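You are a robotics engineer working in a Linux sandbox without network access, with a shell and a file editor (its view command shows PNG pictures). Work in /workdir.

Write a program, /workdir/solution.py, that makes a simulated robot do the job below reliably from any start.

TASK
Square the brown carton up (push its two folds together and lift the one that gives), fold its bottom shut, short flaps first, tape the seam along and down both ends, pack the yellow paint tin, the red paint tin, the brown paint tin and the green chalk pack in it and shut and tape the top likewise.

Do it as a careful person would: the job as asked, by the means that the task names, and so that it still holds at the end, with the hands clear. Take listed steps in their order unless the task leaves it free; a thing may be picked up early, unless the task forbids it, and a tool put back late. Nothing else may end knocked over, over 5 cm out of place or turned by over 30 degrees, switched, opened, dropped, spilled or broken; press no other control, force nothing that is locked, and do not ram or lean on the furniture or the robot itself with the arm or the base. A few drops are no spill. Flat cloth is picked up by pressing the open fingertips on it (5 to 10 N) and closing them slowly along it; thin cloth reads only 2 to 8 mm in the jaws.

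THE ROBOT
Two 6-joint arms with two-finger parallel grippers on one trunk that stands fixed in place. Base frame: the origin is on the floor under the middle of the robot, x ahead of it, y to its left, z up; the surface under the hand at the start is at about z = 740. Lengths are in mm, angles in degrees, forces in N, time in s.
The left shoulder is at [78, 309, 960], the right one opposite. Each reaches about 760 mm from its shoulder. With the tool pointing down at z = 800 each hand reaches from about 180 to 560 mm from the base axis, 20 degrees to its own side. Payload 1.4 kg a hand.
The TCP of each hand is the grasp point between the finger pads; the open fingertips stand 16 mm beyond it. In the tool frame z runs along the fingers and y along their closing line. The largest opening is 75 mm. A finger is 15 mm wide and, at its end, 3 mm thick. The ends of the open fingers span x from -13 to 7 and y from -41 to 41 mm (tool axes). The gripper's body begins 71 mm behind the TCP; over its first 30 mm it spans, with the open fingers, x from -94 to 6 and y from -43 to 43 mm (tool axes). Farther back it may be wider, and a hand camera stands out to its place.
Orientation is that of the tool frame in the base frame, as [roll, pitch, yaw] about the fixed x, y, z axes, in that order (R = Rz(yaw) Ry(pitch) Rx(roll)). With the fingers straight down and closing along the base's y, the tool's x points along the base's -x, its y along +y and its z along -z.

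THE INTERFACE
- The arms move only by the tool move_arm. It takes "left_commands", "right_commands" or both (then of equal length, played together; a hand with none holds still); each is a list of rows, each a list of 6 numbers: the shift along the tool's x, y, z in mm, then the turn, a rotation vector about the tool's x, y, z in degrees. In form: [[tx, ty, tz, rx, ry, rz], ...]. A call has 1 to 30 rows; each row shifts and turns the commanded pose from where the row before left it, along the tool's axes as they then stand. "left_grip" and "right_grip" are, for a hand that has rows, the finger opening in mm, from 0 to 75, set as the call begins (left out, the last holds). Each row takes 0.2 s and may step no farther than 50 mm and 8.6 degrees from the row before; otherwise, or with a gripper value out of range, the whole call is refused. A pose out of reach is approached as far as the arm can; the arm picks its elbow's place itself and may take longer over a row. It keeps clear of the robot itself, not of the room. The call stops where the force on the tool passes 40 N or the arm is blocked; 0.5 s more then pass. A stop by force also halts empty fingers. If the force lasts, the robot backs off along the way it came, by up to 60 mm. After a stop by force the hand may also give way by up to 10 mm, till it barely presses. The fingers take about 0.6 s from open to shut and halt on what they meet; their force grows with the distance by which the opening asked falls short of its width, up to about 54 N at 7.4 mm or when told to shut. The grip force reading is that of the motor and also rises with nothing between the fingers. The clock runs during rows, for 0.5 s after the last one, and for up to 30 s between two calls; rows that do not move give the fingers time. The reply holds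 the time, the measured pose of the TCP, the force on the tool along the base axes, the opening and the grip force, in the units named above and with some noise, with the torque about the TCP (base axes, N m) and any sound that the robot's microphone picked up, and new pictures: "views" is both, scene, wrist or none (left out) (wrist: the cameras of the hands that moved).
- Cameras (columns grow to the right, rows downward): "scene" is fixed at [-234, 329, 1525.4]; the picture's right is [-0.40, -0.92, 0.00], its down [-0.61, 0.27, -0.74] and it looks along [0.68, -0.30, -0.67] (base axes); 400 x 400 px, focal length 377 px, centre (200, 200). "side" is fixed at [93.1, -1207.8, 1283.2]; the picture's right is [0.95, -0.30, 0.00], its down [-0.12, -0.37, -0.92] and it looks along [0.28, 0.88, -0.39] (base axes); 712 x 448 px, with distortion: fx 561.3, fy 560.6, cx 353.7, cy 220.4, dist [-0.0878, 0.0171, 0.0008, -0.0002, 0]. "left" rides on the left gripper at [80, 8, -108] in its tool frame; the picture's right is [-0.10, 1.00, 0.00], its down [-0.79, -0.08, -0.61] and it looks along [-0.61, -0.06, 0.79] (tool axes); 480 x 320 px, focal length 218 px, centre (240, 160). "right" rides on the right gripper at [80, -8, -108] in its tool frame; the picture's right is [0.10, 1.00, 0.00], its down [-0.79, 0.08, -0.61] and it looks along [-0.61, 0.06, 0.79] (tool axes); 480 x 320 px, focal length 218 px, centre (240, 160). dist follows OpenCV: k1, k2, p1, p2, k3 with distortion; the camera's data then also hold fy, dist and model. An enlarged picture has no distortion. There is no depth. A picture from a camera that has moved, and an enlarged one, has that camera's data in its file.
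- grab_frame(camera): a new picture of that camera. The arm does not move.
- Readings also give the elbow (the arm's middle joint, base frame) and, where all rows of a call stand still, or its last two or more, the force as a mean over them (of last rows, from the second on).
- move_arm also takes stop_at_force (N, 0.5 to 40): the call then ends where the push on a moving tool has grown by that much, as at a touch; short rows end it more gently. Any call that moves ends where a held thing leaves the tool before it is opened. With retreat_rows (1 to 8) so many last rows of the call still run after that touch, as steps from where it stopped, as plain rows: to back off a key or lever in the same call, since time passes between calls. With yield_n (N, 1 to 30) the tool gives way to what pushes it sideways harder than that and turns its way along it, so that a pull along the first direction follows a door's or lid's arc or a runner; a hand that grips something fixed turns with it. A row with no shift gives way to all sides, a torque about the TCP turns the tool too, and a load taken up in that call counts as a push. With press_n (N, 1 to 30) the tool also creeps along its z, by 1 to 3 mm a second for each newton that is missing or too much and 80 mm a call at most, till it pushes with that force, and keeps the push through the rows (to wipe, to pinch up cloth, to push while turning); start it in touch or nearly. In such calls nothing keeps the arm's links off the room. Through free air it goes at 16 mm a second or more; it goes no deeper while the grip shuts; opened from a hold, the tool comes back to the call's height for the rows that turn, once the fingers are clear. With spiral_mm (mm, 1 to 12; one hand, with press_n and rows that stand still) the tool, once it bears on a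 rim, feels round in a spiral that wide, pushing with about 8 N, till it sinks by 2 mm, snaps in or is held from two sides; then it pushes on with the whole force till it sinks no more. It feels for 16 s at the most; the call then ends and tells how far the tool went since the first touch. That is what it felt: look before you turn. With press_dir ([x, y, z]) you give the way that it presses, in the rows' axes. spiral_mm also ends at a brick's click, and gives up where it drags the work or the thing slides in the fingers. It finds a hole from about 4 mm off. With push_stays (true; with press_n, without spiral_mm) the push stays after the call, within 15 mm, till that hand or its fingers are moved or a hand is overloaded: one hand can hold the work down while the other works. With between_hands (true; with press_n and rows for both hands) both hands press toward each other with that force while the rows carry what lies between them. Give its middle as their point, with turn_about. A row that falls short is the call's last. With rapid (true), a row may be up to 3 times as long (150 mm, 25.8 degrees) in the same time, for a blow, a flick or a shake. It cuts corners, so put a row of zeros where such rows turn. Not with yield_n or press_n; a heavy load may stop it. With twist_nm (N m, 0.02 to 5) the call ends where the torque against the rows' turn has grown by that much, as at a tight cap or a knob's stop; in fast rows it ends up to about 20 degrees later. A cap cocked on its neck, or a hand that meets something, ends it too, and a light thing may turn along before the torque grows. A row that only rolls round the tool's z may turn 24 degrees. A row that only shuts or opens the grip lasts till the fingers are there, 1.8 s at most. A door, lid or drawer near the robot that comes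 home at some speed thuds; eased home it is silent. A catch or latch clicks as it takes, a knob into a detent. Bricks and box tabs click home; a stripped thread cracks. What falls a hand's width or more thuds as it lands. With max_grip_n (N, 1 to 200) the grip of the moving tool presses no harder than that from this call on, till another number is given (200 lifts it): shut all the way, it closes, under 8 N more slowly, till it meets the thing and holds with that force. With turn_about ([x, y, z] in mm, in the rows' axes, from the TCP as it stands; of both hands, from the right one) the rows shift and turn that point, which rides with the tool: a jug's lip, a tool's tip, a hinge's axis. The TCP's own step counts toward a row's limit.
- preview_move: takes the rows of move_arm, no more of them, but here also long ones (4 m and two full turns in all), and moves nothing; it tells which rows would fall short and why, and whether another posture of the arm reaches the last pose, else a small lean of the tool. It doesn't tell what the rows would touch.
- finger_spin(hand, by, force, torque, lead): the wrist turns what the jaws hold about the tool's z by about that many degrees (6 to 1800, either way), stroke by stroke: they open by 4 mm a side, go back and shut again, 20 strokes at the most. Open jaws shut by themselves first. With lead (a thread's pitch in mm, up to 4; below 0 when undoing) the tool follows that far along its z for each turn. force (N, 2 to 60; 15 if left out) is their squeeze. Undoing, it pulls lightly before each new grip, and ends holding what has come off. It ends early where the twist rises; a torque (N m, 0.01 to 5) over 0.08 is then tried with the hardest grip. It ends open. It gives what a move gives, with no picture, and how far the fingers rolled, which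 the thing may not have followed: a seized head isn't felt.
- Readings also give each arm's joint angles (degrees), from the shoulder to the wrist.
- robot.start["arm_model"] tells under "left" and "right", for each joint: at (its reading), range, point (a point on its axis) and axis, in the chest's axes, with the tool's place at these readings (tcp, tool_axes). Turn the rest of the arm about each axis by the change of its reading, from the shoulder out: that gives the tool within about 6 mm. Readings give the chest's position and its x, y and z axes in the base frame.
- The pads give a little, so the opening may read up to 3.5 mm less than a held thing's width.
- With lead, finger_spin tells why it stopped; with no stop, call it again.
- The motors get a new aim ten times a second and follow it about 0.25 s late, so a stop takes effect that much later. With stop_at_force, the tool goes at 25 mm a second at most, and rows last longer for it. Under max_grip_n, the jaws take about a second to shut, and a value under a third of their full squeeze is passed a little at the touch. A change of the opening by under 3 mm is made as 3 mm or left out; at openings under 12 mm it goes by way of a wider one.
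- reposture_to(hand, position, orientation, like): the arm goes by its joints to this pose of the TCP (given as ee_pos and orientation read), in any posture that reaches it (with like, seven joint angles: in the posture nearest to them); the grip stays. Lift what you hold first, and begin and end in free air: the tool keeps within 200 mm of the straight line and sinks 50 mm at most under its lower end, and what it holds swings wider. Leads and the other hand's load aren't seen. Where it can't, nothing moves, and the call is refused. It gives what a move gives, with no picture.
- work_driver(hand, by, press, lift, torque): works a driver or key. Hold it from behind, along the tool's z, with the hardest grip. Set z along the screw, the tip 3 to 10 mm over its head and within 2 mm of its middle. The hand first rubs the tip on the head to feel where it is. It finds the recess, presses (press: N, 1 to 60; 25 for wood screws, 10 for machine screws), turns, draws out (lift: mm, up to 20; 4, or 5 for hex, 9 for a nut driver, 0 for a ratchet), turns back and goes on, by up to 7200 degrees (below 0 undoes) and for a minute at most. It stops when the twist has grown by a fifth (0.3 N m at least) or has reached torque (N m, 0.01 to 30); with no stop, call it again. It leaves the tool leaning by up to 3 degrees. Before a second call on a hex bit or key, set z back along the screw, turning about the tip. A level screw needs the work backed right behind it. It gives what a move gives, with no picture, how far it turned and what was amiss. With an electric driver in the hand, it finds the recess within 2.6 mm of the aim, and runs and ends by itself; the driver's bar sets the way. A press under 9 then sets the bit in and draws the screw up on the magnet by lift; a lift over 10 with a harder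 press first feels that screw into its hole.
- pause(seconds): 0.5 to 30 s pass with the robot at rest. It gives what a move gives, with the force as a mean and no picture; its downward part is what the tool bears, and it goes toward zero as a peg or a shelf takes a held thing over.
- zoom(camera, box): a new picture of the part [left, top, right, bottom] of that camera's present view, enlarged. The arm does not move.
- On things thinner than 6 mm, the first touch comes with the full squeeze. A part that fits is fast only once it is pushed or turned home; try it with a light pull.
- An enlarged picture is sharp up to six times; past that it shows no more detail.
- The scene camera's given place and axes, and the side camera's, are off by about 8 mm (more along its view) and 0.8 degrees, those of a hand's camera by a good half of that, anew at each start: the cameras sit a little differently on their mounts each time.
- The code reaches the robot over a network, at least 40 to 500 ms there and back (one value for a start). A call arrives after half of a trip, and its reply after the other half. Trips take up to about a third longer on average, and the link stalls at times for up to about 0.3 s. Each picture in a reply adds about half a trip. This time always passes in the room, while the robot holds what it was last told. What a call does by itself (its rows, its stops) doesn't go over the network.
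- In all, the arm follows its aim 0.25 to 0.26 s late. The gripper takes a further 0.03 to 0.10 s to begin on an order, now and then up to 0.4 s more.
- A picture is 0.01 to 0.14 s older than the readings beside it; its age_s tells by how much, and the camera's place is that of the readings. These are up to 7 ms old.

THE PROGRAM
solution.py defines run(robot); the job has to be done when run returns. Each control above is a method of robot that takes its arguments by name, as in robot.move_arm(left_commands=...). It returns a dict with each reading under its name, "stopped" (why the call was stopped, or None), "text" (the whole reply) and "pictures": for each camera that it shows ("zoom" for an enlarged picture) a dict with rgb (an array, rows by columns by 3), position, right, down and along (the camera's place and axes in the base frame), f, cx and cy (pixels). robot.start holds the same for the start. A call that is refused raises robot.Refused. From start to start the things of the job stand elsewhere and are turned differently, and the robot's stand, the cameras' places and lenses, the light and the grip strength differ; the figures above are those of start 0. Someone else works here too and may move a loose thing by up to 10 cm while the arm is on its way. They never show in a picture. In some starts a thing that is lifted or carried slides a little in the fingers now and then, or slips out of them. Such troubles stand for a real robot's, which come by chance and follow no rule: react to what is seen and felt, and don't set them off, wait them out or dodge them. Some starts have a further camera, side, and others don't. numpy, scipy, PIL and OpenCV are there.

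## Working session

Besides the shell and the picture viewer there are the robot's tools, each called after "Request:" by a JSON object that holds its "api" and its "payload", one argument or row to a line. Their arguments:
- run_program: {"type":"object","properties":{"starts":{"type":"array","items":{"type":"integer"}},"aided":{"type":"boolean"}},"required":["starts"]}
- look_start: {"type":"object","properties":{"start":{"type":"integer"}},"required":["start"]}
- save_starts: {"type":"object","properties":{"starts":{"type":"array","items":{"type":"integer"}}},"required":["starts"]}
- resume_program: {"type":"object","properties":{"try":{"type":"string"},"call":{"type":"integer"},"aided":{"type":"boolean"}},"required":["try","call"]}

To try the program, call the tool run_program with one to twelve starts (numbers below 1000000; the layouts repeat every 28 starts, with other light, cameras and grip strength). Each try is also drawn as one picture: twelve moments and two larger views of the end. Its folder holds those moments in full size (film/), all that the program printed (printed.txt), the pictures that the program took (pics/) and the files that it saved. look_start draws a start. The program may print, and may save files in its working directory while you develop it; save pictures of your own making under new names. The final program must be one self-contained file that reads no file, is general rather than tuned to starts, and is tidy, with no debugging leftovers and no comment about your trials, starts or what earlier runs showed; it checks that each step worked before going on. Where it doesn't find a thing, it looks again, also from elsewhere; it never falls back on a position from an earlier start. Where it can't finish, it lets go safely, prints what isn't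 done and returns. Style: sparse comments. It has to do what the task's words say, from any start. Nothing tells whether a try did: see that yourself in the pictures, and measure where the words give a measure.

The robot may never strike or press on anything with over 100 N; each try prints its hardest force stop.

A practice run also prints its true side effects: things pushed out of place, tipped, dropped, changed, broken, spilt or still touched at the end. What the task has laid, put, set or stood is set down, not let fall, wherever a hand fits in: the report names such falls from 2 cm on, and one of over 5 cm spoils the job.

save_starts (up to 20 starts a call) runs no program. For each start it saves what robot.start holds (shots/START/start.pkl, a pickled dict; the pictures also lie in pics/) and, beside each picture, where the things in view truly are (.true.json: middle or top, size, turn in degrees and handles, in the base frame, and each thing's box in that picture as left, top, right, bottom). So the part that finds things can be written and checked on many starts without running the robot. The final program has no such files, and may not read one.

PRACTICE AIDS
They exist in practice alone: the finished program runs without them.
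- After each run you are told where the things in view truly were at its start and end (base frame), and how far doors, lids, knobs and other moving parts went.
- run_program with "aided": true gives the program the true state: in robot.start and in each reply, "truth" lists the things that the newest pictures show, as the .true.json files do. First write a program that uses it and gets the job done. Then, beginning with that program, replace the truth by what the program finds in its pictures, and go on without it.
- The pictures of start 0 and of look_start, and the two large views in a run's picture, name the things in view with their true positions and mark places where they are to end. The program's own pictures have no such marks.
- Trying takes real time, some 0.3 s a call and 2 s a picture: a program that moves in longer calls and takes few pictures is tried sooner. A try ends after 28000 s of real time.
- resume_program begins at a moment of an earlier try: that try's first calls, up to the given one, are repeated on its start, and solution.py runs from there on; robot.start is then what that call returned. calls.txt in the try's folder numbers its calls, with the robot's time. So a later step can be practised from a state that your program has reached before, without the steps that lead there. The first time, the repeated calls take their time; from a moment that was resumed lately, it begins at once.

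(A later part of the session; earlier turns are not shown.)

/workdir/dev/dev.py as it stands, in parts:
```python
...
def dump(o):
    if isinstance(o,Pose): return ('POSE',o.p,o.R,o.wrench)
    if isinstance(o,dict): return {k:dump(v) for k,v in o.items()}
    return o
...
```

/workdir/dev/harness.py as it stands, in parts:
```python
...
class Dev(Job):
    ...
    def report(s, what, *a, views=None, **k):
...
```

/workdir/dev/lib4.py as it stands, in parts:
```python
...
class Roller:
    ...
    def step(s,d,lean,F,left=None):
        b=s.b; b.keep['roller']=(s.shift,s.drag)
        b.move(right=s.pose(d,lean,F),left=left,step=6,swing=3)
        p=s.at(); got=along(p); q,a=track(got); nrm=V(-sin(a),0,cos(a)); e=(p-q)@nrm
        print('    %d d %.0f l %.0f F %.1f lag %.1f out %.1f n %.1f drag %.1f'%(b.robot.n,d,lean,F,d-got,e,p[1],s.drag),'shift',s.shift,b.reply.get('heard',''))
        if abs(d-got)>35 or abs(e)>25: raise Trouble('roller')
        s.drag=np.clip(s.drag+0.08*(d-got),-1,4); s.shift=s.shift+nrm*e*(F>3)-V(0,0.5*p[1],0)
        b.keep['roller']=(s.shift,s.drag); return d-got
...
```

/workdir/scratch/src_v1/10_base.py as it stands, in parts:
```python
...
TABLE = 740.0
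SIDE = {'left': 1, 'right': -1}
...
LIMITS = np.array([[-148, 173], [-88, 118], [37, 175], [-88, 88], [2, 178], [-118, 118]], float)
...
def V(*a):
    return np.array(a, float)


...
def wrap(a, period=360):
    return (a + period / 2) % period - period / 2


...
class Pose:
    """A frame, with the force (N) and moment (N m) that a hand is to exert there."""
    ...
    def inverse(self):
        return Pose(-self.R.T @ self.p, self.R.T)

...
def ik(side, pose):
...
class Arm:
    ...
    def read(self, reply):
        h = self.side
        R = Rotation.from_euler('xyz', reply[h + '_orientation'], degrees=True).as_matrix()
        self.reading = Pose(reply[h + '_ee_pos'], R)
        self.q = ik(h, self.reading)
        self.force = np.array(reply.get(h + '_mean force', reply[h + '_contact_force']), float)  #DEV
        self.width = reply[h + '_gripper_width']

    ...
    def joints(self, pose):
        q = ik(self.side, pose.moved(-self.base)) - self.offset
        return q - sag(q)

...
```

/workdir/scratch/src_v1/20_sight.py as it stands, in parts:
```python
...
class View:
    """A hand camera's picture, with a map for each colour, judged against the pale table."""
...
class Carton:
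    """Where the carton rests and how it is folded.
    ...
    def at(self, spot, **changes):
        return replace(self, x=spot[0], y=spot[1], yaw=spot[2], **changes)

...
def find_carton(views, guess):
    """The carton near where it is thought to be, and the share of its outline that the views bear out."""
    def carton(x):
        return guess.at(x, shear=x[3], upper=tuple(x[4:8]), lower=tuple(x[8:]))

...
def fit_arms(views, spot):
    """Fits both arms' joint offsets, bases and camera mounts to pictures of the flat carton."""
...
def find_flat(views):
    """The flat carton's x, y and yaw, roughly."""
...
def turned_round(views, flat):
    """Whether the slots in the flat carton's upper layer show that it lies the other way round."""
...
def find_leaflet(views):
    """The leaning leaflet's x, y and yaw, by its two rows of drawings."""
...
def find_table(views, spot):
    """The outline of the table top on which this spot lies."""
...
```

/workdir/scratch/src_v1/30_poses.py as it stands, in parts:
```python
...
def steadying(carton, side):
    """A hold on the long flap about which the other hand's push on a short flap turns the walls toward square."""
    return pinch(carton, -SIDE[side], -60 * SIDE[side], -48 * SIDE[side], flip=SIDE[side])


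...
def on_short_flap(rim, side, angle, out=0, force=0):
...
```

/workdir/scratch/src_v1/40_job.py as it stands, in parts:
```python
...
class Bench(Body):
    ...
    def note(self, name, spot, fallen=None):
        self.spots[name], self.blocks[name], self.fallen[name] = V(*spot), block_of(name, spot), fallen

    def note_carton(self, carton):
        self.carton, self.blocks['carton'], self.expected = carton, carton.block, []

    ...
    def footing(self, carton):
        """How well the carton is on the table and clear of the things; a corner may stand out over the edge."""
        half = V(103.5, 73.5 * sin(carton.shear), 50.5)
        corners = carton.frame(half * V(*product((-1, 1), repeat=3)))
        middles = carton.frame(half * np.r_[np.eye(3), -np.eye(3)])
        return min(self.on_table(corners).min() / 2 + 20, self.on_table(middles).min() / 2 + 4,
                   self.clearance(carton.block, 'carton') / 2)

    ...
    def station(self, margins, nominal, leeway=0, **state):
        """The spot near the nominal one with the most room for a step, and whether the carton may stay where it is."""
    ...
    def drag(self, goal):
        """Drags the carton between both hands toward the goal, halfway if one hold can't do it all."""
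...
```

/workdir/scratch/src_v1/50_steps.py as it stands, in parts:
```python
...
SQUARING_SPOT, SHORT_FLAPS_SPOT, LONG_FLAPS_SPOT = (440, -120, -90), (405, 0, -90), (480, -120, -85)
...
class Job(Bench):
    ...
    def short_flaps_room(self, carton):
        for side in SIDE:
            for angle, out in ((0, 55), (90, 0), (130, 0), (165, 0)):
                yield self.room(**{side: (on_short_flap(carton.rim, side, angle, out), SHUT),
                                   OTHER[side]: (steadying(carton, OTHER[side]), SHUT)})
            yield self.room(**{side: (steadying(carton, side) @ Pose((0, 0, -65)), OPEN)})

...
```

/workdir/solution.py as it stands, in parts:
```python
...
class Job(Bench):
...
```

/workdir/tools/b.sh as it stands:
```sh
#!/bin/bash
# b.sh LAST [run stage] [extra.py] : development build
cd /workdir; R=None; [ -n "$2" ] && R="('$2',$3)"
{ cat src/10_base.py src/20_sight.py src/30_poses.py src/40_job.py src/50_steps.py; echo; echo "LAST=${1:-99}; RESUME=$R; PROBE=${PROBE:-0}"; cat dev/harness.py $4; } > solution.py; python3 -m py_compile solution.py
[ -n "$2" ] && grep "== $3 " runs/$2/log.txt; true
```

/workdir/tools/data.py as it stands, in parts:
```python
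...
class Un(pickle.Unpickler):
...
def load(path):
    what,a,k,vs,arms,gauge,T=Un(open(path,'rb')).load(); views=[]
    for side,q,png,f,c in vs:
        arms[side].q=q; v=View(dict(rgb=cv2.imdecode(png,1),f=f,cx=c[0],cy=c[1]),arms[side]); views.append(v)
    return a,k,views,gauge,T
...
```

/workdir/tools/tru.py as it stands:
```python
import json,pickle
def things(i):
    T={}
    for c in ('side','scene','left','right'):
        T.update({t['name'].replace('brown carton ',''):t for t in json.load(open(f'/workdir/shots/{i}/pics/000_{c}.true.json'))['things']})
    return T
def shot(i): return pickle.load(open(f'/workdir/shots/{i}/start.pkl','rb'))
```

View /workdir/runs/121_start112/film.png

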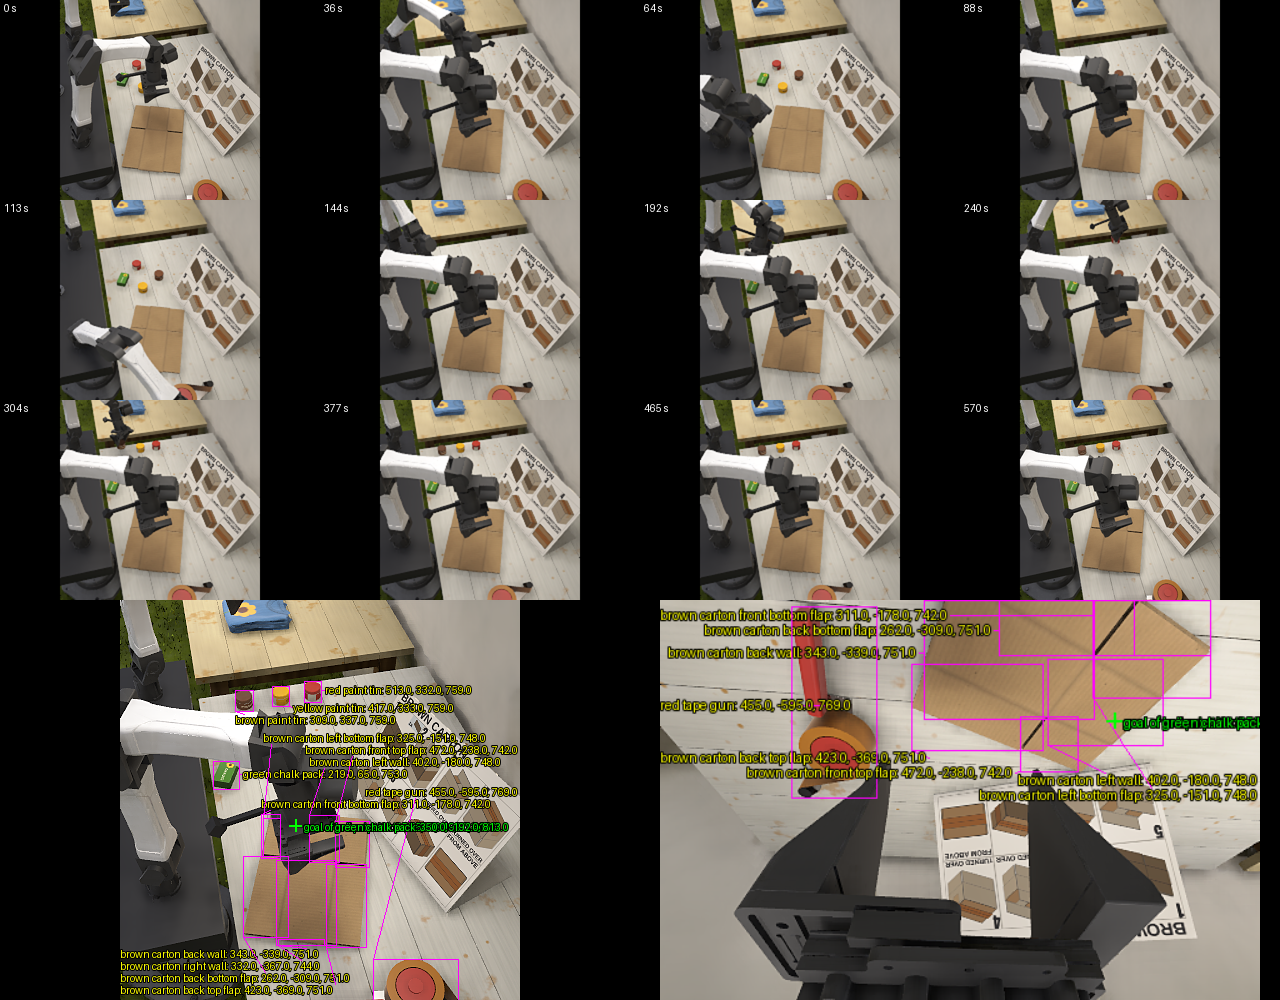

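View /workdir/runs/121_start115/film.png

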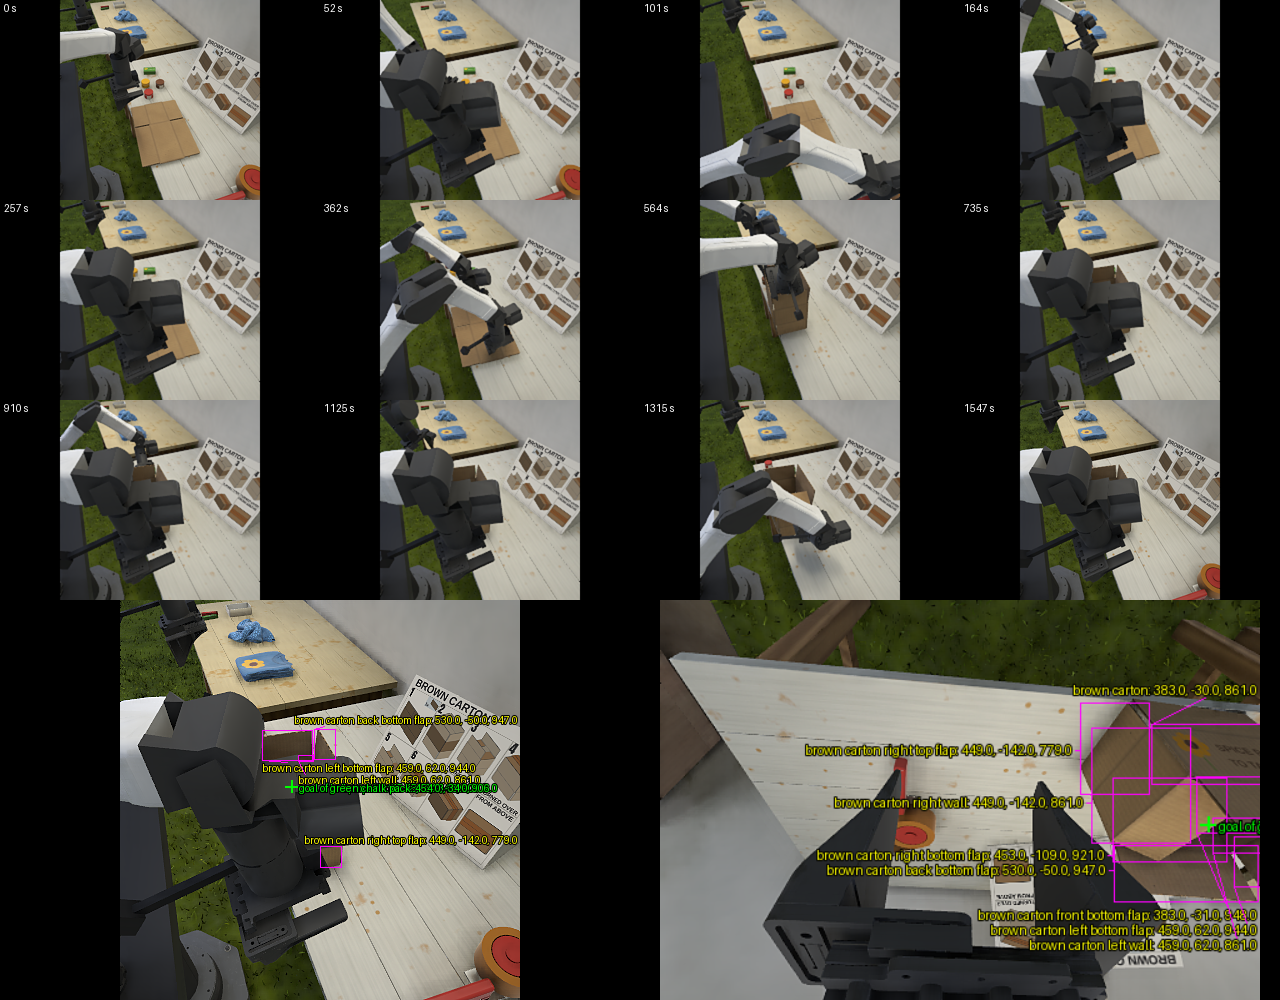

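```bash
cd /workdir; cat > scratch/x_quick.py <<'E'

_do = Job.do
def _once(self, step):
    try: return step()
    except Exception:
        self.report('TROUBLE', repr(sys.exc_info()[1])); raise
Dev.do = _once
E
tools/b.sh 4 "" "" scratch/x_quick.py; tail -8 solution.py
```

```text
    builtins.print('done', job.robot.n)

_do = Job.do
def _once(self, step):
    try: return step()
    except Exception:
        self.report('TROUBLE', repr(sys.exc_info()[1])); raise
Dev.do = _once
```

Request:
{"api": "run_program", "payload": {
  "starts": [112,115],
  "aided": true
}}

```text
start 112: the program ran to its end; ended at 646 s after 331 calls; force stops 0; side effects: none; picture: runs/122_start112/film.png
truly, at the start (base frame, mm): brown carton middle [391.0, -208.0, 742.0], turned -110.0 degrees; yellow paint tin middle [368.0, 18.0, 759.0], turned 62.0 degrees; brown carton inside top [350.0, -192.0, 813.0], turned -110.0 degrees; red paint tin middle [369.0, 192.0, 759.0], turned 145.0 degrees; brown paint tin middle [469.0, 87.0, 759.0], turned 75.0 degrees; green chalk pack middle [279.0, 107.0, 753.0], turned -117.0 degrees; brown carton left bottom flap middle [325.0, -151.0, 748.0], turned to 0.0 degrees (shut 90.0, open 0.0); brown carton front bottom flap middle [311.0, -178.0, 742.0], turned to 0.0 degrees (shut 90.0, open 0.0); brown carton left wall middle [402.0, -180.0, 748.0], turned to 2.0 degrees (shut 90.0, open 0.0); brown carton left top flap middle [479.0, -209.0, 748.0], turned to 0.0 degrees (shut 90.0, open 0.0); brown carton back bottom flap middle [262.0, -309.0, 751.0], turned to 0.0 degrees (shut 90.0, open 0.0); brown carton back wall middle [343.0, -339.0, 751.0], turned to 178.0 degrees (shut 90.0, open 0.0); brown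 carton front top flap middle [472.0, -238.0, 742.0], turned to 0.0 degrees (shut 90.0, open 0.0); brown carton right bottom flap middle [255.0, -338.0, 744.0], turned to -0.0 degrees (shut 90.0, open 0.0); brown carton right wall middle [332.0, -367.0, 744.0], turned to 2.0 degrees (shut 90.0, open 0.0); brown carton back top flap middle [423.0, -369.0, 751.0], turned to 0.0 degrees (shut 90.0, open 0.0)
truly, at the end (base frame, mm): brown carton middle [324.0, 19.0, 861.0], turned -91.0 degrees; yellow paint tin middle [328.0, 332.0, 759.0], turned 49.0 degrees; brown carton inside top [395.0, 18.0, 906.0], turned -91.0 degrees; red paint tin middle [430.0, 333.0, 759.0], turned 163.0 degrees; brown paint tin middle [469.0, 271.0, 759.0], turned 101.0 degrees; green chalk pack middle [528.0, 332.0, 753.0], turned -57.0 degrees; brown carton left wall middle [397.0, 116.0, 861.0], turned to 87.2 degrees (shut 90.0, open 0.0); red tape gun middle [374.0, -621.0, 769.0], turned 42.0 degrees; brown carton left bottom flap middle [395.0, 83.0, 919.0], turned to 71.6 degrees (shut 90.0, open 0.0); brown carton right wall middle [393.0, -87.0, 861.0], turned to 87.2 degrees (shut 90.0, open 0.0); brown carton right bottom flap middle [395.0, -53.0, 917.0], turned to 75.3 degrees (shut 90.0, open 0.0); brown carton front bottom flap middle [323.0, 19.0, 948.0], turned to -0.3 degrees (shut 90.0, open 0.0); brown carton left top flap middle [397.0, 116.0, 779.0], turned to 1.2 degrees (shut 90.0, open 0.0); brown carton right top flap middle [393.0, -87.0, 779.0], turned to -0.0 degrees (shut 90.0, open 0.0); brown carton back bottom flap middle [470.0, 10.0, 948.0], turned to -5.3 degrees (shut 90.0, open 0.0)
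truly, parts that move: brown carton left bottom flap turns from 90 (shut) to 0 (open) degrees: 0 at the start, 0 to 137.1 on the way, 71.6 at the end; brown carton front bottom flap turns from 90 (shut) to 0 (open) degrees: 0 at the start, -0.4 to 0.3 on the way, -0.3 at the end; brown carton left wall turns from 90 (shut) to 0 (open) degrees: 2 at the start, 2 to 135.1 on the way, 87.2 at the end; brown carton left top flap turns from 90 (shut) to 0 (open) degrees: 0 at the start, 0 to 1.2 on the way, 1.2 at the end; brown carton back bottom flap turns from 90 (shut) to 0 (open) degrees: 0 at the start, -20.2 to 0 on the way, -5.3 at the end; brown carton back wall turns from 90 (shut) to 0 (open) degrees: 178 at the start, 45 to 178 on the way, 92.8 at the end; brown carton front top flap turns from 90 (shut) to 0 (open) degrees: 0 at the start, -0.3 to 3.7 on the way, 1.4 at the end; brown carton right bottom flap turns from 90 (shut) to 0 (open) degrees: -0 at the start, -0 to 136.1 on the way, 75.3 at the end
done 331

start 115: the program ran to its end; ended at 596 s after 314 calls; force stops 0; side effects: none; picture: runs/122_start115/film.png
truly, at the start (base frame, mm): brown carton middle [495.0, -48.0, 742.0], turned -97.0 degrees; yellow paint tin middle [517.0, 207.0, 759.0], turned -108.0 degrees; brown carton inside top [451.0, -43.0, 813.0], turned -97.0 degrees; red paint tin middle [504.0, 114.0, 759.0], turned 166.0 degrees; brown paint tin middle [593.0, 173.0, 759.0], turned -179.0 degrees; green chalk pack middle [582.0, 327.0, 753.0], turned -18.0 degrees; brown carton front bottom flap middle [409.0, -38.0, 742.0], turned to 0.0 degrees (shut 90.0, open 0.0); brown carton back bottom flap middle [393.0, -177.0, 751.0], turned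 to 0.0 degrees (shut 90.0, open 0.0); brown carton left bottom flap middle [416.0, -9.0, 748.0], turned to 0.0 degrees (shut 90.0, open 0.0); brown carton right bottom flap middle [394.0, -208.0, 744.0], turned to -0.0 degrees (shut 90.0, open 0.0); brown carton back wall middle [479.0, -187.0, 751.0], turned to 178.0 degrees (shut 90.0, open 0.0); brown carton left wall middle [498.0, -18.0, 748.0], turned to 2.0 degrees (shut 90.0, open 0.0); brown carton right wall middle [475.0, -217.0, 744.0], turned to 2.0 degrees (shut 90.0, open 0.0); brown carton left top flap middle [580.0, -28.0, 748.0], turned to 0.0 degrees (shut 90.0, open 0.0); brown carton front top flap middle [581.0, -58.0, 742.0], turned to 0.0 degrees (shut 90.0, open 0.0); brown carton back top flap middle [565.0, -197.0, 751.0], turned to 0.0 degrees (shut 90.0, open 0.0)
truly, at the end (base frame, mm): brown carton middle [371.0, -1.0, 861.0], turned -95.0 degrees; yellow paint tin middle [481.0, 339.0, 759.0], turned -126.0 degrees; brown carton inside top [442.0, -8.0, 906.0], turned -95.0 degrees; red paint tin middle [483.0, 438.0, 759.0], turned -169.0 degrees; brown paint tin middle [418.0, 277.0, 759.0], turned -136.0 degrees; green chalk pack middle [582.0, 327.0, 753.0], turned -18.0 degrees; red tape gun middle [414.0, -587.0, 769.0], turned 44.0 degrees; brown carton right wall middle [432.0, -113.0, 861.0], turned to 87.2 degrees (shut 90.0, open 0.0); brown carton right bottom flap middle [437.0, -79.0, 919.0], turned to 72.4 degrees (shut 90.0, open 0.0); brown carton left wall middle [451.0, 90.0, 861.0], turned to 87.2 degrees (shut 90.0, open 0.0); brown carton left bottom flap middle [447.0, 57.0, 920.0], turned to 71.0 degrees (shut 90.0, open 0.0); brown carton right top flap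 middle [432.0, -113.0, 779.0], turned to 0.0 degrees (shut 90.0, open 0.0); brown carton front bottom flap middle [370.0, -1.0, 948.0], turned to -0.4 degrees (shut 90.0, open 0.0); brown carton left top flap middle [451.0, 90.0, 779.0], turned to 0.0 degrees (shut 90.0, open 0.0); brown carton back bottom flap middle [516.0, -21.0, 948.0], turned to -5.2 degrees (shut 90.0, open 0.0)
truly, parts that move: brown carton front bottom flap turns from 90 (shut) to 0 (open) degrees: 0 at the start, -0.4 to 1.9 on the way, -0.4 at the end; brown carton back bottom flap turns from 90 (shut) to 0 (open) degrees: 0 at the start, -19.6 to 0 on the way, -5.2 at the end; brown carton left bottom flap turns from 90 (shut) to 0 (open) degrees: 0 at the start, 0 to 136.8 on the way, 71 at the end; brown carton right bottom flap turns from 90 (shut) to 0 (open) degrees: -0 at the start, -0 to 132.5 on the way, 72.4 at the end; brown carton back wall turns from 90 (shut) to 0 (open) degrees: 178 at the start, 45 to 178 on the way, 92.8 at the end; brown carton left wall turns from 90 (shut) to 0 (open) degrees: 2 at the start, 2 to 135 on the way, 87.2 at the end; brown carton right wall turns from 90 (shut) to 0 (open) degrees: 2 at the start, 2 to 135 on the way, 87.2 at the end; brown carton left top flap turns from 90 (shut) to 0 (open) degrees: 0 at the start, 0 to 0 on the way, 0 at the end
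done 314
```

```bash
cd /workdir; cut -c1-230 runs/122_start115/log.txt | grep -vE "close|low|fold |span"; echo; cut -c1-200 runs/122_start112/log.txt | head -40; ls runs/121_start115/pics | head -5; ls runs/121_start115/pics | wc -l; cat runs/121_start115/pics/$(ls runs/121_start115/pics | grep json | tail -1)
```

```text
0 == 0 make room t0 real 0 cpu 0
39 calibrate [ 490.4 -118.8  -96.5] 0.94 true [ 486.7 -117.4] -96.34 [-1.4  0.4  0.3 -0.4 -2.9 -0.1] [-0.3 -1.2  0.4 -3.4 -0.2 -0.2]
78 park red [480.  440.   22.6] 9.47 False
122 park brown [420.  280.   43.3] 5.27 False
135 station squaring_room [ 440. -120.  -90.] 10.00 7.52
135 slide ([ 490.4 -118.8  -96.5] [ 465.2 -119.4  -93.2] [ 440. -120.  -90.]) left(-110 0 20) right(145 0 10) 12
155 look [448 -120 -92.9 r-90 s2 U0,0,-0,-0 L0,0,0,0] 0.86 | true [ 448.6 -120.3  746. ] s2
155 station squaring_room [ 440. -120.  -90.] 10.00 10
207 calibrate [ 449.8 -119.9  -92.7] 0.92 true [ 444.5 -119.1] -92.86 [-1.3 -0.4  0.1  0.1 -2.9 -0.4] [-0.2 -1.   0.3 -3.6 -0.2 -0.6]
207 == 1 square the carton up t358 real 416 cpu 12
207 station squaring_room [ 440. -120.  -90.] 10.00 10
231 look [456 -36 -90.9 r-90 s85 U2,1,-1,-2 L0,0,-0,1] 0.83 | true [456.  -35.8 813.5] y-90.8 t0 s85
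231 == 2 stand it on its top t414 real 492 cpu 14
231 station standing_room [430.  30. -88.] -7.08 -85.36
234 pinch left 2.60
235   LIMIT left [ -7.1  18.   51.   30.   86.   49.  -63. ]
236   LIMIT left [ -2.  18.  50.  35.  83.  49. -63.]
245 look [432 36 -87.8 r0 s77 U-2,4,0,-0 L2,-0,-0,1] 0.81 | true [430.7  36.1 859.5] y-87.8 t88 s77 kb=-5
245 station short_flaps_room [450. -30. -96.] 4.56 -7.78
248 pinch left 2.60
258 look [452 -23 -94.9 r0 s77 U1,0,-4,1 L0,-0,-0,1] 0.85 | true [450.4 -22.8 861. ] y-95.8 t90 s78 kb=-5
258 station short_flaps_room [450. -30. -96.] 4.47 5.25
261 pinch left 2.60
273 short right [  7.7  14.7  22.7  33.1  46.8  66.1  87.9 114.5 131.1 143.8 154.3] 5.95
284 look [453 -13 -94.9 r0 s86 U1,73,-5,-1 L-0,1,-0,2] 0.85 | true [453.4 -13.8 861. ] y-94.8 t90 s87 kb=-5 rb=72
284 station short_flaps_room [450. -30. -96.] 3.64 4.93
287 pinch right 2.60
303 short left [  9.   15.7  22.3  33.   47.1  67.9  85.6 102.1 127.9 154.3] 3.39
304   LIMIT left [ -0.6  28.   42.   36.   86.   61.  -63. ]
314 look [448 -13 -94.9 r0 s87 U0,74,-5,75 L-0,0,-0,2] 0.91 | true [446.9 -11.8 861. ] y-94.8 t90 s87 kb=-5 lb=71 rb=72

0 == 0 make room t0 real 0 cpu 0
39 calibrate [ 368.3 -267.7 -109.4] 0.97 true [ 367.4 -273.4] -110.42 [-1.   0.2 -0.1  4.2 -1.  -0.5] [ 1.   0.  -0.6 -3.3 -0.5  3.9]
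39 survey leaflet[ 667. -201.  -72.] gun[ 500.3 -581.7   -8.5  739.6] yellow[364.7  23.3   0.  737.9] red[362.8 197.9  -0.  739.8] brown[465.2  94.8   0.  738.8] green[ 274.5  110.5 -115.4  741.2] lea
41 close gun [ 500.3 -581.7   -8.5  739.6] [ 496.2 -586.8   -9.3  738. ] 0.94 true [ 498.6 -584.5  769. ] -11.00 0
43 close gun [ 496.2 -586.8   -9.3  738. ] [ 499.3 -586.2   -9.5  737.1] 0.95 true [ 498.6 -584.5  769. ] -11.00 0
52 low 0
64 close gun [ 402.3 -585.8   44. ] [ 399.5 -588.7   43.5  739.7] 0.93 true [ 401.7 -584.4  769. ] 42.00 0
67 close green [ 274.5  110.5 -115.4  741.2] [ 273.2  108.6 -116.2  739.5] 0.98 true [273. 111. 753.] -117.00 0
69 close green [ 273.2  108.6 -116.2  739.5] [ 273.3  108.9 -116.1  739.7] 1.00 true [273. 111. 753.] -117.00 0
78 park green [520. 340. -55.] 9.13 False
78 low 25
90 close green [520. 340. -55.] [519.8 341.7 -55.8 738.1] 1.00 true [517.9 340.5 753. ] -57.00 0
92 close red [362.8 197.9  -0.  739.8] [362.1 196.8  -0.  739.9] 0.92 true [361.5 197.6 759. ] 145.00 0
94 close red [362.1 196.8  -0.  739.9] [361.4 196.9  -0.  739.1] 0.92 true [361.5 197.6 759. ] 145.00 0
101 park red [420.  340.   18.6] 9.13 False
101 low 0
113 close red [420.  340.   18.6] [420.5 341.4  18.6 740. ] 0.89 true [419.9 339.7 759. ] 163.00 0
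115 close yellow [364.7  23.3   0.  737.9] [363.8  24.6   0.  739.2] 0.86 true [363.6  23.6 759. ] 62.00 0
117 close yellow [363.8  24.6   0.  739.2] [364.1  25.1   0.  738.4] 0.98 true [363.6  23.6 759. ] 62.00 0
123 park yellow [320.  340.  -12.8] 9.13 False
123 low 0
135 close yellow [320.  340.  -12.8] [320.6 337.5 -12.8 740.3] 0.88 true [317.9 336.9 759. ] 49.00 0
137 close brown [465.2  94.8   0.  738.8] [463.3  94.3   0.  738. ] 0.91 true [463.4  94.5 759. ] 75.00 0
139 close brown [463.3  94.3   0.  738. ] [462.9  93.9   0.  737.8] 0.88 true [463.4  94.5 759. ] 75.00 0
148 park brown [460.  280.   26.9] 1.11 False
148 low 0
157 close brown [460.  280.   26.9] [460.5 278.1  26.9 739.4] 0.91 true [460.  278.4 759. ] 101.00 0
158 station squaring_room [ 350. -240. -102.] 9.64 -9.02
158 slide ([ 368.3 -267.7 -109.4] [ 359.2 -253.9 -105.7] [ 350. -240. -102.]) left(-110 0 30) right(145 0 10) 12
178 look [360 -242 -102.3 r-90 s2 U0,-0,0,-0 L-0,0,0,0] 0.98 | true [ 360. -243.  746.] s2
178 station squaring_room [ 350. -240. -102.] 9.64 6.27
197 SHORT 197 (left hand out of reach, approached as far as the arm can) (row 9 (row 9: the arm would meet the other arm; short by 7.0 mm and 6.0 degrees))
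197 STOP None
211 ANCHOR left False [ 0.7 -0.8 -2.6] [-0.   0.  -0.5]
230 calibrate [ 359.4 -242.9 -102.4] 0.97 true [ 359.2 -247.9] -103.34 [-0.9 -0.5  0.9  3.9 -1.1 -0.9] [ 0.7 -0.4 -0.  -3.7 -0.5  3.6]
230 == 1 square the carton up t423 real 474 cpu 15
230 station squaring_room [ 350. -240. -102.] 9.63 6.21
240 fold 8.70 0.29
241 span 2.20 0.62
242 span 38.20 0.04
000_left.json
000_left.png
000_right.json
000_right.png
000_scene.json
262
{"position": [465.8, -486.6, 881.5], "right": [-0.0094, 0.9995, -0.0291], "down": [0.3492, 0.0306, 0.9365], "along": [0.9369, -0.0013, -0.3493], "f": 217.5, "cx": 240.0, "cy": 160.0, "age_s": 0.044}
```

```bash
cd /workdir; awk '{printf "%s%s", ($4=="move_arm"?"m":$4=="grab_frame"?"G":"R"), (NR%100==0?"\n":"")}' runs/121_start115/calls.txt; echo; echo; awk '{printf "%s%s", ($4=="move_arm"?"m":$4=="grab_frame"?"G":"R"), (NR%100==0?"\n":"")}' runs/121_start112/calls.txt; echo; sed -n 60,72p runs/121_start115/calls.txt; cat tools/data.py
```

```text
mmmGmGmGmmGmGmGmmGmGmGmGmGmmGmGmGmmGmGmmGmGmmmmmmmmmmmmmmmmmmmmmmmmRmGmmGmmGmGmmmmmmmmmmmmmmmmmmmmGm
GmmGmGmGmGmGmGmmmmmmmmmmmmmmmmmmGmGmGmmmmmmmmmmmmmmmGmmGmGmGmmGmGmGmmGmGmGmGmGmGmGmmGmGmmGmGmGmGmGmG
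mGmGmGmmmmmmmmmmmmmmmmGmmGmmmmmmmmmmmmmmmmmmmmmGmmGmmmmmmmmmmGmmGmmmmmmmmmGmmGmmmmmmmmmGmmGmmmmmmmmm
mmmmmmmmmmmmmmmmmmGmmGmmmmmmmmmmmmmmmGmmGmmmmmmmmmmmmmmmmGmmGmmmmmmmmmmmmmmGmmGmmmmmmmmmmmmmmmGmmGmm
mmmmmmmmmmmmmGmmGmmmmmmmmmmmmmmmGmmGmmmmmGmmGmmmmmmmmmmmmmmmGmmGmmmmmmmmmmmmmmGmmGmmmmmmmmmmmmmmmGmm
GmmmmmmmmmmmmmmGmmGmmmmmmmmmmmmmmGmmGmmmmmmmmmmmmmmmGmmGmmmmmGmmGmmmmmmmmmmmmmmmGmmGmmmmmmmmmmmmmmmG
mmGmmmmmmmmmmmmmmmGmmGmmmmmmmmmmmmmmmGmmGmmmmmmmmmmmmmmmGmmGmmmmmmmmmmmmmmmGmmGmmmmmGmmGmmmmmmmmmmmm
mmGmmGmmmmmmmmmmmmmmmGmmGmmmmmmmmmmmmmmmGmmGmmmmmmmmmmmmmmmGmmGmmmmmmmmmmmmmmmGmmGmmmmmmmmmmmmmmmGmm
GmmmmmGmGmmmmmmmmmmmmmmmmmmmmGm

mmmGmGmGmmGmGmGmmGmGmGmGmGmmGmGmGmGmGmmGmGmmmmmmmmmmmmmmmmmmmGmmGmGmmGmmmmmmmmmmmGmmmmmmmmmmmGmmmmmm
mmmmmGmmmRmmGmmGmmGmGmmmmmmmmmmmmmmmmmmmGmGmGmmmmmmmmmmmmmmmGmGmGmmmmmmmmmmmmmmmmmmmmGmmmmmmmmmmmGmm
mmmmmmmmmGmmmmmmmmmmmGmmmRmmGmmGmmmmmmmmmmmmGmmmmmmmmmmmGmmmmmmmmmmmGmmmRmmGmmGmmmmmmmmmmmmGmmmmmmmm
mmmGmmmmmmmmmmmGmmmRmmGmGmmmmmmmmmmmmmmmmmmmmGm
60 119.4 s move_arm
61 120.3 s move_arm
62 121.5 s move_arm
63 122.4 s move_arm
64 123.8 s move_arm
65 125.3 s move_arm
66 127.2 s move_arm
67 130.3 s move_arm
68 131.2 s reposture_to
69 134.9 s move_arm
70 135.1 s grab_frame
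71 138.5 s move_arm
72 140.8 s move_arm
import pickle,glob,sys,time
exec(compile(''.join(open(f'/workdir/src/{f}.py').read() for f in ('10_base','20_sight','30_poses','40_job','50_steps')),'all.py','exec'))
np.set_printoptions(precision=1,suppress=True,linewidth=200)
class Un(pickle.Unpickler):
    def find_class(s,mod,name): return globals()[name] if name in ('Pose','Block','Arm','Carton','View') else super().find_class(mod,name)
def load(path):
    what,a,k,vs,arms,gauge,T=Un(open(path,'rb')).load(); views=[]
    for side,q,png,f,c in vs:
        arms[side].q=q; v=View(dict(rgb=cv2.imdecode(png,1),f=f,cx=c[0],cy=c[1]),arms[side]); views.append(v)
    return a,k,views,gauge,T
def files(run,what='*'): return sorted(glob.glob(f'/workdir/runs/{run}*/v_*_{what}.pkl'))
def paint(v,parts,colour,reach=3,scale=1):
    im=cv2.resize(np.uint8(v.rgb*(0.6+0.4*v.shown[...,None])),None,fx=scale,fy=scale)
    if parts is not None:
        for p in v.outline(parts)[3]: cv2.circle(im,np.int32(p*scale).tolist(),1,(0,0,255),-1)
        for p in v.edges(parts,colour,reach)[3]: cv2.circle(im,np.int32(p*scale).tolist(),1,(255,0,255),-1)
    return im
def mont(ims,cols=3,out='/workdir/scratch/a.png'):
    ims=list(ims); ims+=[ims[0]*0]*(-len(ims)%cols)
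    cv2.imwrite(out,np.vstack([np.hstack(ims[i:i+cols]) for i in range(0,len(ims),cols)])[...,::-1])
```

```bash
cd /workdir; ls runs/121_start115/pics | grep png | tr '\n' ' ' | cut -c1-1700; echo; cat > scratch/replay.py <<'E'
exec(open('/workdir/tools/data.py').read())
import json,os
sys.path.insert(0,'/workdir/tools')
from tru import shot
def pics(run):
    out=[]
    for f in sorted(glob.glob(f'/workdir/runs/{run}/pics/*.json')):
        n,side=os.path.basename(f)[:-5].split('_')
        if side in SIDE:
            d=json.load(open(f)); d['rgb']=cv2.imread(f[:-5]+'.png')[...,::-1].copy(); out.append((int(n),side,d))
    return out
def make(run,start):
    class R: n=0; Refused=KeyError
    R.start=pickle.load(open(f'/workdir/shots/{start}/start.pkl','rb'))
    j=Job(R); j.report=lambda w,*a,views=None,guesses=None:print('  ',w,*a); return j
def mkview(j,side,d):
    arm=j.arms[side]; cam=Pose(d['position'],Rotation.from_matrix(np.c_[d['right'],d['down'],d['along']]).as_matrix())
    arm.q=ik(side,cam@arm.told.inverse()); return View(d,arm)
E
```

```text
000_left.png 000_right.png 000_scene.png 000_side.png 005_left.png 007_left.png 010_left.png 014_right.png 016_right.png 019_right.png 023_left.png 025_left.png 028_left.png 031_left.png 034_left.png 038_right.png 040_right.png 043_right.png 047_right.png 050_right.png 054_right.png 056_right.png 089_left.png 092_right.png 096_left.png 098_left.png 122_left.png 124_left.png 127_left.png 130_left.png 132_left.png 134_left.png 136_left.png 139_left.png 160_left.png 162_left.png 164_left.png 182_left.png 185_left.png 187_left.png 189_left.png 193_right.png 195_right.png 197_right.png 201_left.png 203_left.png 205_left.png 207_left.png 210_left.png 212_left.png 214_left.png 217_left.png 220_left.png 223_right.png 225_right.png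 227_right.png 230_right.png 232_right.png 234_right.png 236_right.png 238_right.png 241_right.png 259_left.png 263_right.png 287_left.png 290_right.png 302_left.png 306_right.png 316_left.png 320_right.png 331_left.png 334_right.png 364_left.png 367_right.png 384_left.png 387_right.png 405_left.png 408_right.png 424_left.png 427_right.png 444_left.png 447_right.png 464_left.png 467_right.png 483_left.png 487_right.png 493_left.png 496_right.png 513_left.png 516_right.png 531_left.png 534_right.png 551_left.png 554_right.png 570_left.png 573_right.png 588_left.png 591_right.png 608_left.png 611_right.png 617_left.png 620_right.png 637_left.png 640_right.png 657_left.png 660_right.png 676_left.png 679_right.png 696_left.png 699_right.png 715_left.png 718_right.png 735_left.png 738_right.png 744_left.png 747_right.png 763_left.png 766_right.png 782_left.png 785_right.png 802_left.png 805_right.png 821_left.png 824_right.png 841_left.png 844_right.png 860_l
```

Request:
{"api": "save_starts", "payload": {
  "starts": [112,115]
}}

```text
shots/112: start.pkl, pics/000_scene.true.json, pics/000_right.true.json, pics/000_left.true.json, pics/000_side.true.json
shots/115: start.pkl, pics/000_scene.true.json, pics/000_right.true.json, pics/000_left.true.json, pics/000_side.true.json
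```

```bash
cd /workdir; cat > scratch/r115.py <<'E'
exec(open('/workdir/scratch/replay.py').read())
j=make('121_start115',115); P=pics('121_start115')
V_=lambda a,b:[mkview(j,s,d) for n,s,d in P if a<=n<=b]
views=V_(1,50); flat=find_flat(views[:6]); flat,seen=fit_arms(views,flat); print(flat,seen)
j.note_carton(Carton(*flat[:2], wrap(flat[2] + 180 * turned_round(views, flat) + 90) - 90))
j.table=find_table(views,V(*flat[:2],TABLE)); print(j.table[:,0].tolist()); j.note('leaflet',find_leaflet(views)); print(j.spots)
del j.blocks['unseen']
for n,s in dict(yellow=(483,338,0),red=(474,438,0),brown=(418,279,0),green=(582,327,-18),gun=(440,-570,44)).items(): j.note(n,s)
views=V_(182,241); flat,seen=fit_arms(views,find_flat(views[:6])); print(flat,seen,[a.offset for a in j.arms.values()])
g=Carton(430,20,-90,0,80)
for a,b in ((287,290),(302,306),(316,320),(331,334),(364,367),(384,387),(405,408),(424,427),(444,447),(464,467),(483,487),(493,496),(513,516),(531,534),(551,554),(570,573)):
    if a==364: g=replace(g,upper=(0,74,0,0),shear=87)
    g,seen=find_carton(V_(a,b),g); j.note_carton(g); print(a,g.spot,round(g.shear),V(*g.upper),round(seen,2),'footing %.1f room %.1f'%(j.footing(g),min(j.short_flaps_room(g))),end='')
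    print('   fine',j.station(j.short_flaps_room,SHORT_FLAPS_SPOT)[1])
pickle.dump({k:v for k,v in j.__dict__.items() if k not in('robot','reply','report')},open('/workdir/scratch/j115.pkl','wb'))
E
python3 scratch/r115.py
```

```text
[ 491.6 -119.3  -96.4] 0.951048951048951
[[800.0, 505.0], [585.0, 505.0], [385.0, 500.0], [375.0, -680.0], [375.0, -770.0], [385.0, -800.0], [800.0, -800.0]]
{'leaflet': array([864., -52., -78.])}
[ 493.2 -118.1  -96.2] 0.9245426829268293 [array([-1.2, -0.1,  0.2, -0.1, -2.8, -0.4]), array([ 0. , -0.8,  0. , -3.5, -0.1, -0.1])]
287 [412.6  17.8 -86.5] 83 [-25.4  28.2  14.   -0.1] 0.21 footing -16.5 room 1.8   station short_flaps_room [455. -30. -96.] 4.765501923712733 -16.533879677517053
   fine False
302 [436.1  19.1 -86.8] 76 [-23.    2.1  -2.6   0.1] 0.75 footing -4.1 room -28.4   station short_flaps_room [455. -30. -96.] 4.741343840264378 -28.37505949063847
   fine False
316 [457.3 -22.5 -94.2] 78 [-22.4  -1.   -6.2   0.7] 0.65 footing 6.5 room 1.0   station short_flaps_room [455. -30. -96.] 4.7477944231635405 1.0049081676139053
   fine False
331 [455.1 -26.3 -94.8] 79 [-20.3  -1.   -6.    0.4] 0.7 footing 5.3 room 3.1   station short_flaps_room [455. -30. -96.] 4.751260583550149 3.079492600847601
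   fine True
364 [456.  -18.  -93.8] 86 [ 2.9 73.4 -5.4  0.2] 0.87 footing 5.1 room -1.1   station short_flaps_room [455. -30. -96.] 4.742639545049773 -1.1415934635884852
   fine False
384 [458.2 -29.  -91.5] 85 [ 3.  72.7 -7.4  0.7] 0.89 footing 6.3 room -27.4   station short_flaps_room [455. -30. -96.] 4.753559826185423 -27.372979505848967
   fine False
405 [454.3 -37.3 -91. ] 85 [ 3.  72.  -7.5  0.3] 0.89 footing 4.3 room -26.1   station short_flaps_room [455. -30. -96.] 4.765683557869934 -26.143373975237814
   fine False
424 [453.  -36.7 -92.1] 84 [ 3.2 71.3 -8.  -0.3] 0.93 footing 3.7 room -8.2   station short_flaps_room [455. -30. -96.] 4.76601762947152 -8.239863246768227
   fine False
444 [454.5 -39.1 -91.1] 84 [ 3.  70.6 -8.6 -0.8] 0.9 footing 4.5 room -26.0   station short_flaps_room [455. -30. -96.] 4.769881115723905 -25.995773993875563
   fine False
464 [449.8 -38.2 -90.7] 84 [-1.2 70.  -4.2  0.9] 0.92 footing 2.1 room -16.6   station short_flaps_room [455. -30. -96.] 4.750287730710127 -16.58684088357903
   fine False
483 [456.4 -38.9 -92.8] 84 [ 3.3 68.5 -7.7  0.3] 0.88 footing 5.4 room -8.4   station short_flaps_room [455. -30. -96.] 4.767863395350702 -8.392906311741577
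   fine False
493 [456.1 -38.5 -92.7] 84 [ 3.2 68.  -8.3  0.5] 0.87 footing 5.3 room -9.0   station short_flaps_room [455. -30. -96.] 4.770281695084563 -8.963102041755093
   fine False
513 [454.3 -36.  -91.8] 84 [ 3.4 66.8 -7.9  0.3] 0.89 footing 4.4 room -13.7   station short_flaps_room [455. -30. -96.] 4.770228018822181 -13.715919751582781
   fine False
531 [455.9 -35.2 -92. ] 84 [ 2.8 66.3 -8.  -0.1] 0.89 footing 5.2 room -14.6   station short_flaps_room [455. -30. -96.] 4.773010654782141 -14.621724257748774
   fine False
551 [460.4 -39.4 -91.7] 84 [ 3.1 65.8 -8.2 -0.5] 0.9 footing 7.4 room -29.5   station short_flaps_room [455. -30. -96.] 4.766979236151428 -29.457214537272762
   fine False
570 [456.5 -36.4 -92.6] 84 [ 3.  65.3 -8.7 -0.1] 0.83 footing 5.5 room -10.0   station short_flaps_room [455. -30. -96.] 4.766584676680324 -10.024986710106571
   fine False
```

```bash
cd /workdir; cat > scratch/r115b.py <<'E'
exec(open('/workdir/tools/data.py').read())
j=Job.__new__(Job); j.__dict__.update(Un(open('/workdir/scratch/j115.pkl','rb')).load()); j.report=lambda w,*a,**k:print('  ',w,*a)
def det(c):
    print(c.spot,'footing %.1f'%j.footing(c))
    for side in SIDE:
        s=''
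        for angle,out in ((0,55),(0,30),(90,0),(130,0),(165,0)):
            q=j.arms[side].joints(on_short_flap(c.rim,side,angle,out)); m=np.minimum(q-LIMITS[:,0],LIMITS[:,1]-q); s+=f' | {angle} j{m.argmin()} {m.min():.0f}'
        for back in (0,-65):
            q=j.arms[side].joints(steadying(c,side)@Pose((0,0,back))); m=np.minimum(q-LIMITS[:,0],LIMITS[:,1]-q); s+=f' | steady{back} j{m.argmin()} {m.min():.0f}'
        print('  ',side,s)
for spot in ((455,-30,-96),(456,-18,-93.8),(458,-29,-91.5),(456,-38,-92.7),(460,0,-90),(470,20,-90)):
    det(replace(j.carton,shear=85).at(spot))
j.carton=replace(j.carton,shear=85).at((456,-38,-92.7)); j.carry=lambda *a:None; j.drag(j.carton.at((455,-30,-96)))
E
python3 scratch/r115b.py
```

```text
[455. -30. -96.] footing 4.8
   left  | 0 j3 5 | 0 j3 7 | 90 j3 28 | 130 j3 24 | 165 j3 14 | steady0 j3 41 | steady-65 j3 24
   right  | 0 j3 16 | 0 j3 19 | 90 j3 33 | 130 j3 27 | 165 j3 17 | steady0 j2 20 | steady-65 j3 6
[456.  -18.  -93.8] footing 5.1
   left  | 0 j3 8 | 0 j3 10 | 90 j3 30 | 130 j3 26 | 165 j3 16 | steady0 j3 42 | steady-65 j3 25
   right  | 0 j3 15 | 0 j3 17 | 90 j3 31 | 130 j3 26 | 165 j3 15 | steady0 j2 14 | steady-65 j2 -1
[458.  -29.  -91.5] footing 6.1
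   left  | 0 j3 12 | 0 j3 14 | 90 j3 33 | 130 j3 26 | 165 j3 15 | steady0 j3 47 | steady-65 j3 31
   right  | 0 j3 10 | 0 j3 13 | 90 j3 28 | 130 j3 24 | 165 j3 15 | steady0 j2 6 | steady-65 j2 -27
[456.  -38.  -92.7] footing 5.2
   left  | 0 j3 11 | 0 j3 13 | 90 j3 32 | 130 j2 25 | 165 j2 12 | steady0 j3 46 | steady-65 j3 30
   right  | 0 j3 11 | 0 j3 14 | 90 j3 29 | 130 j3 25 | 165 j3 17 | steady0 j2 12 | steady-65 j2 -9
[460.   0. -90.] footing 7.0
   left  | 0 j3 11 | 0 j3 14 | 90 j3 33 | 130 j3 28 | 165 j3 19 | steady0 j3 45 | steady-65 j3 28
   right  | 0 j3 11 | 0 j3 13 | 90 j3 27 | 130 j3 22 | 165 j3 11 | steady0 j2 -5 | steady-65 j2 -40
[470.  20. -90.] footing 11.9
   left  | 0 j3 8 | 0 j3 10 | 90 j3 31 | 130 j3 27 | 165 j3 19 | steady0 j3 42 | steady-65 j3 24
   right  | 0 j3 11 | 0 j3 13 | 90 j3 25 | 130 j2 17 | 165 j2 2 | steady0 j2 -31 | steady-65 j2 -55
   drag [456.  -38.  -92.7] [455. -30. -96.] (0, 103.5) [(55, 195), (55, 195)] [13.  12.9]
```

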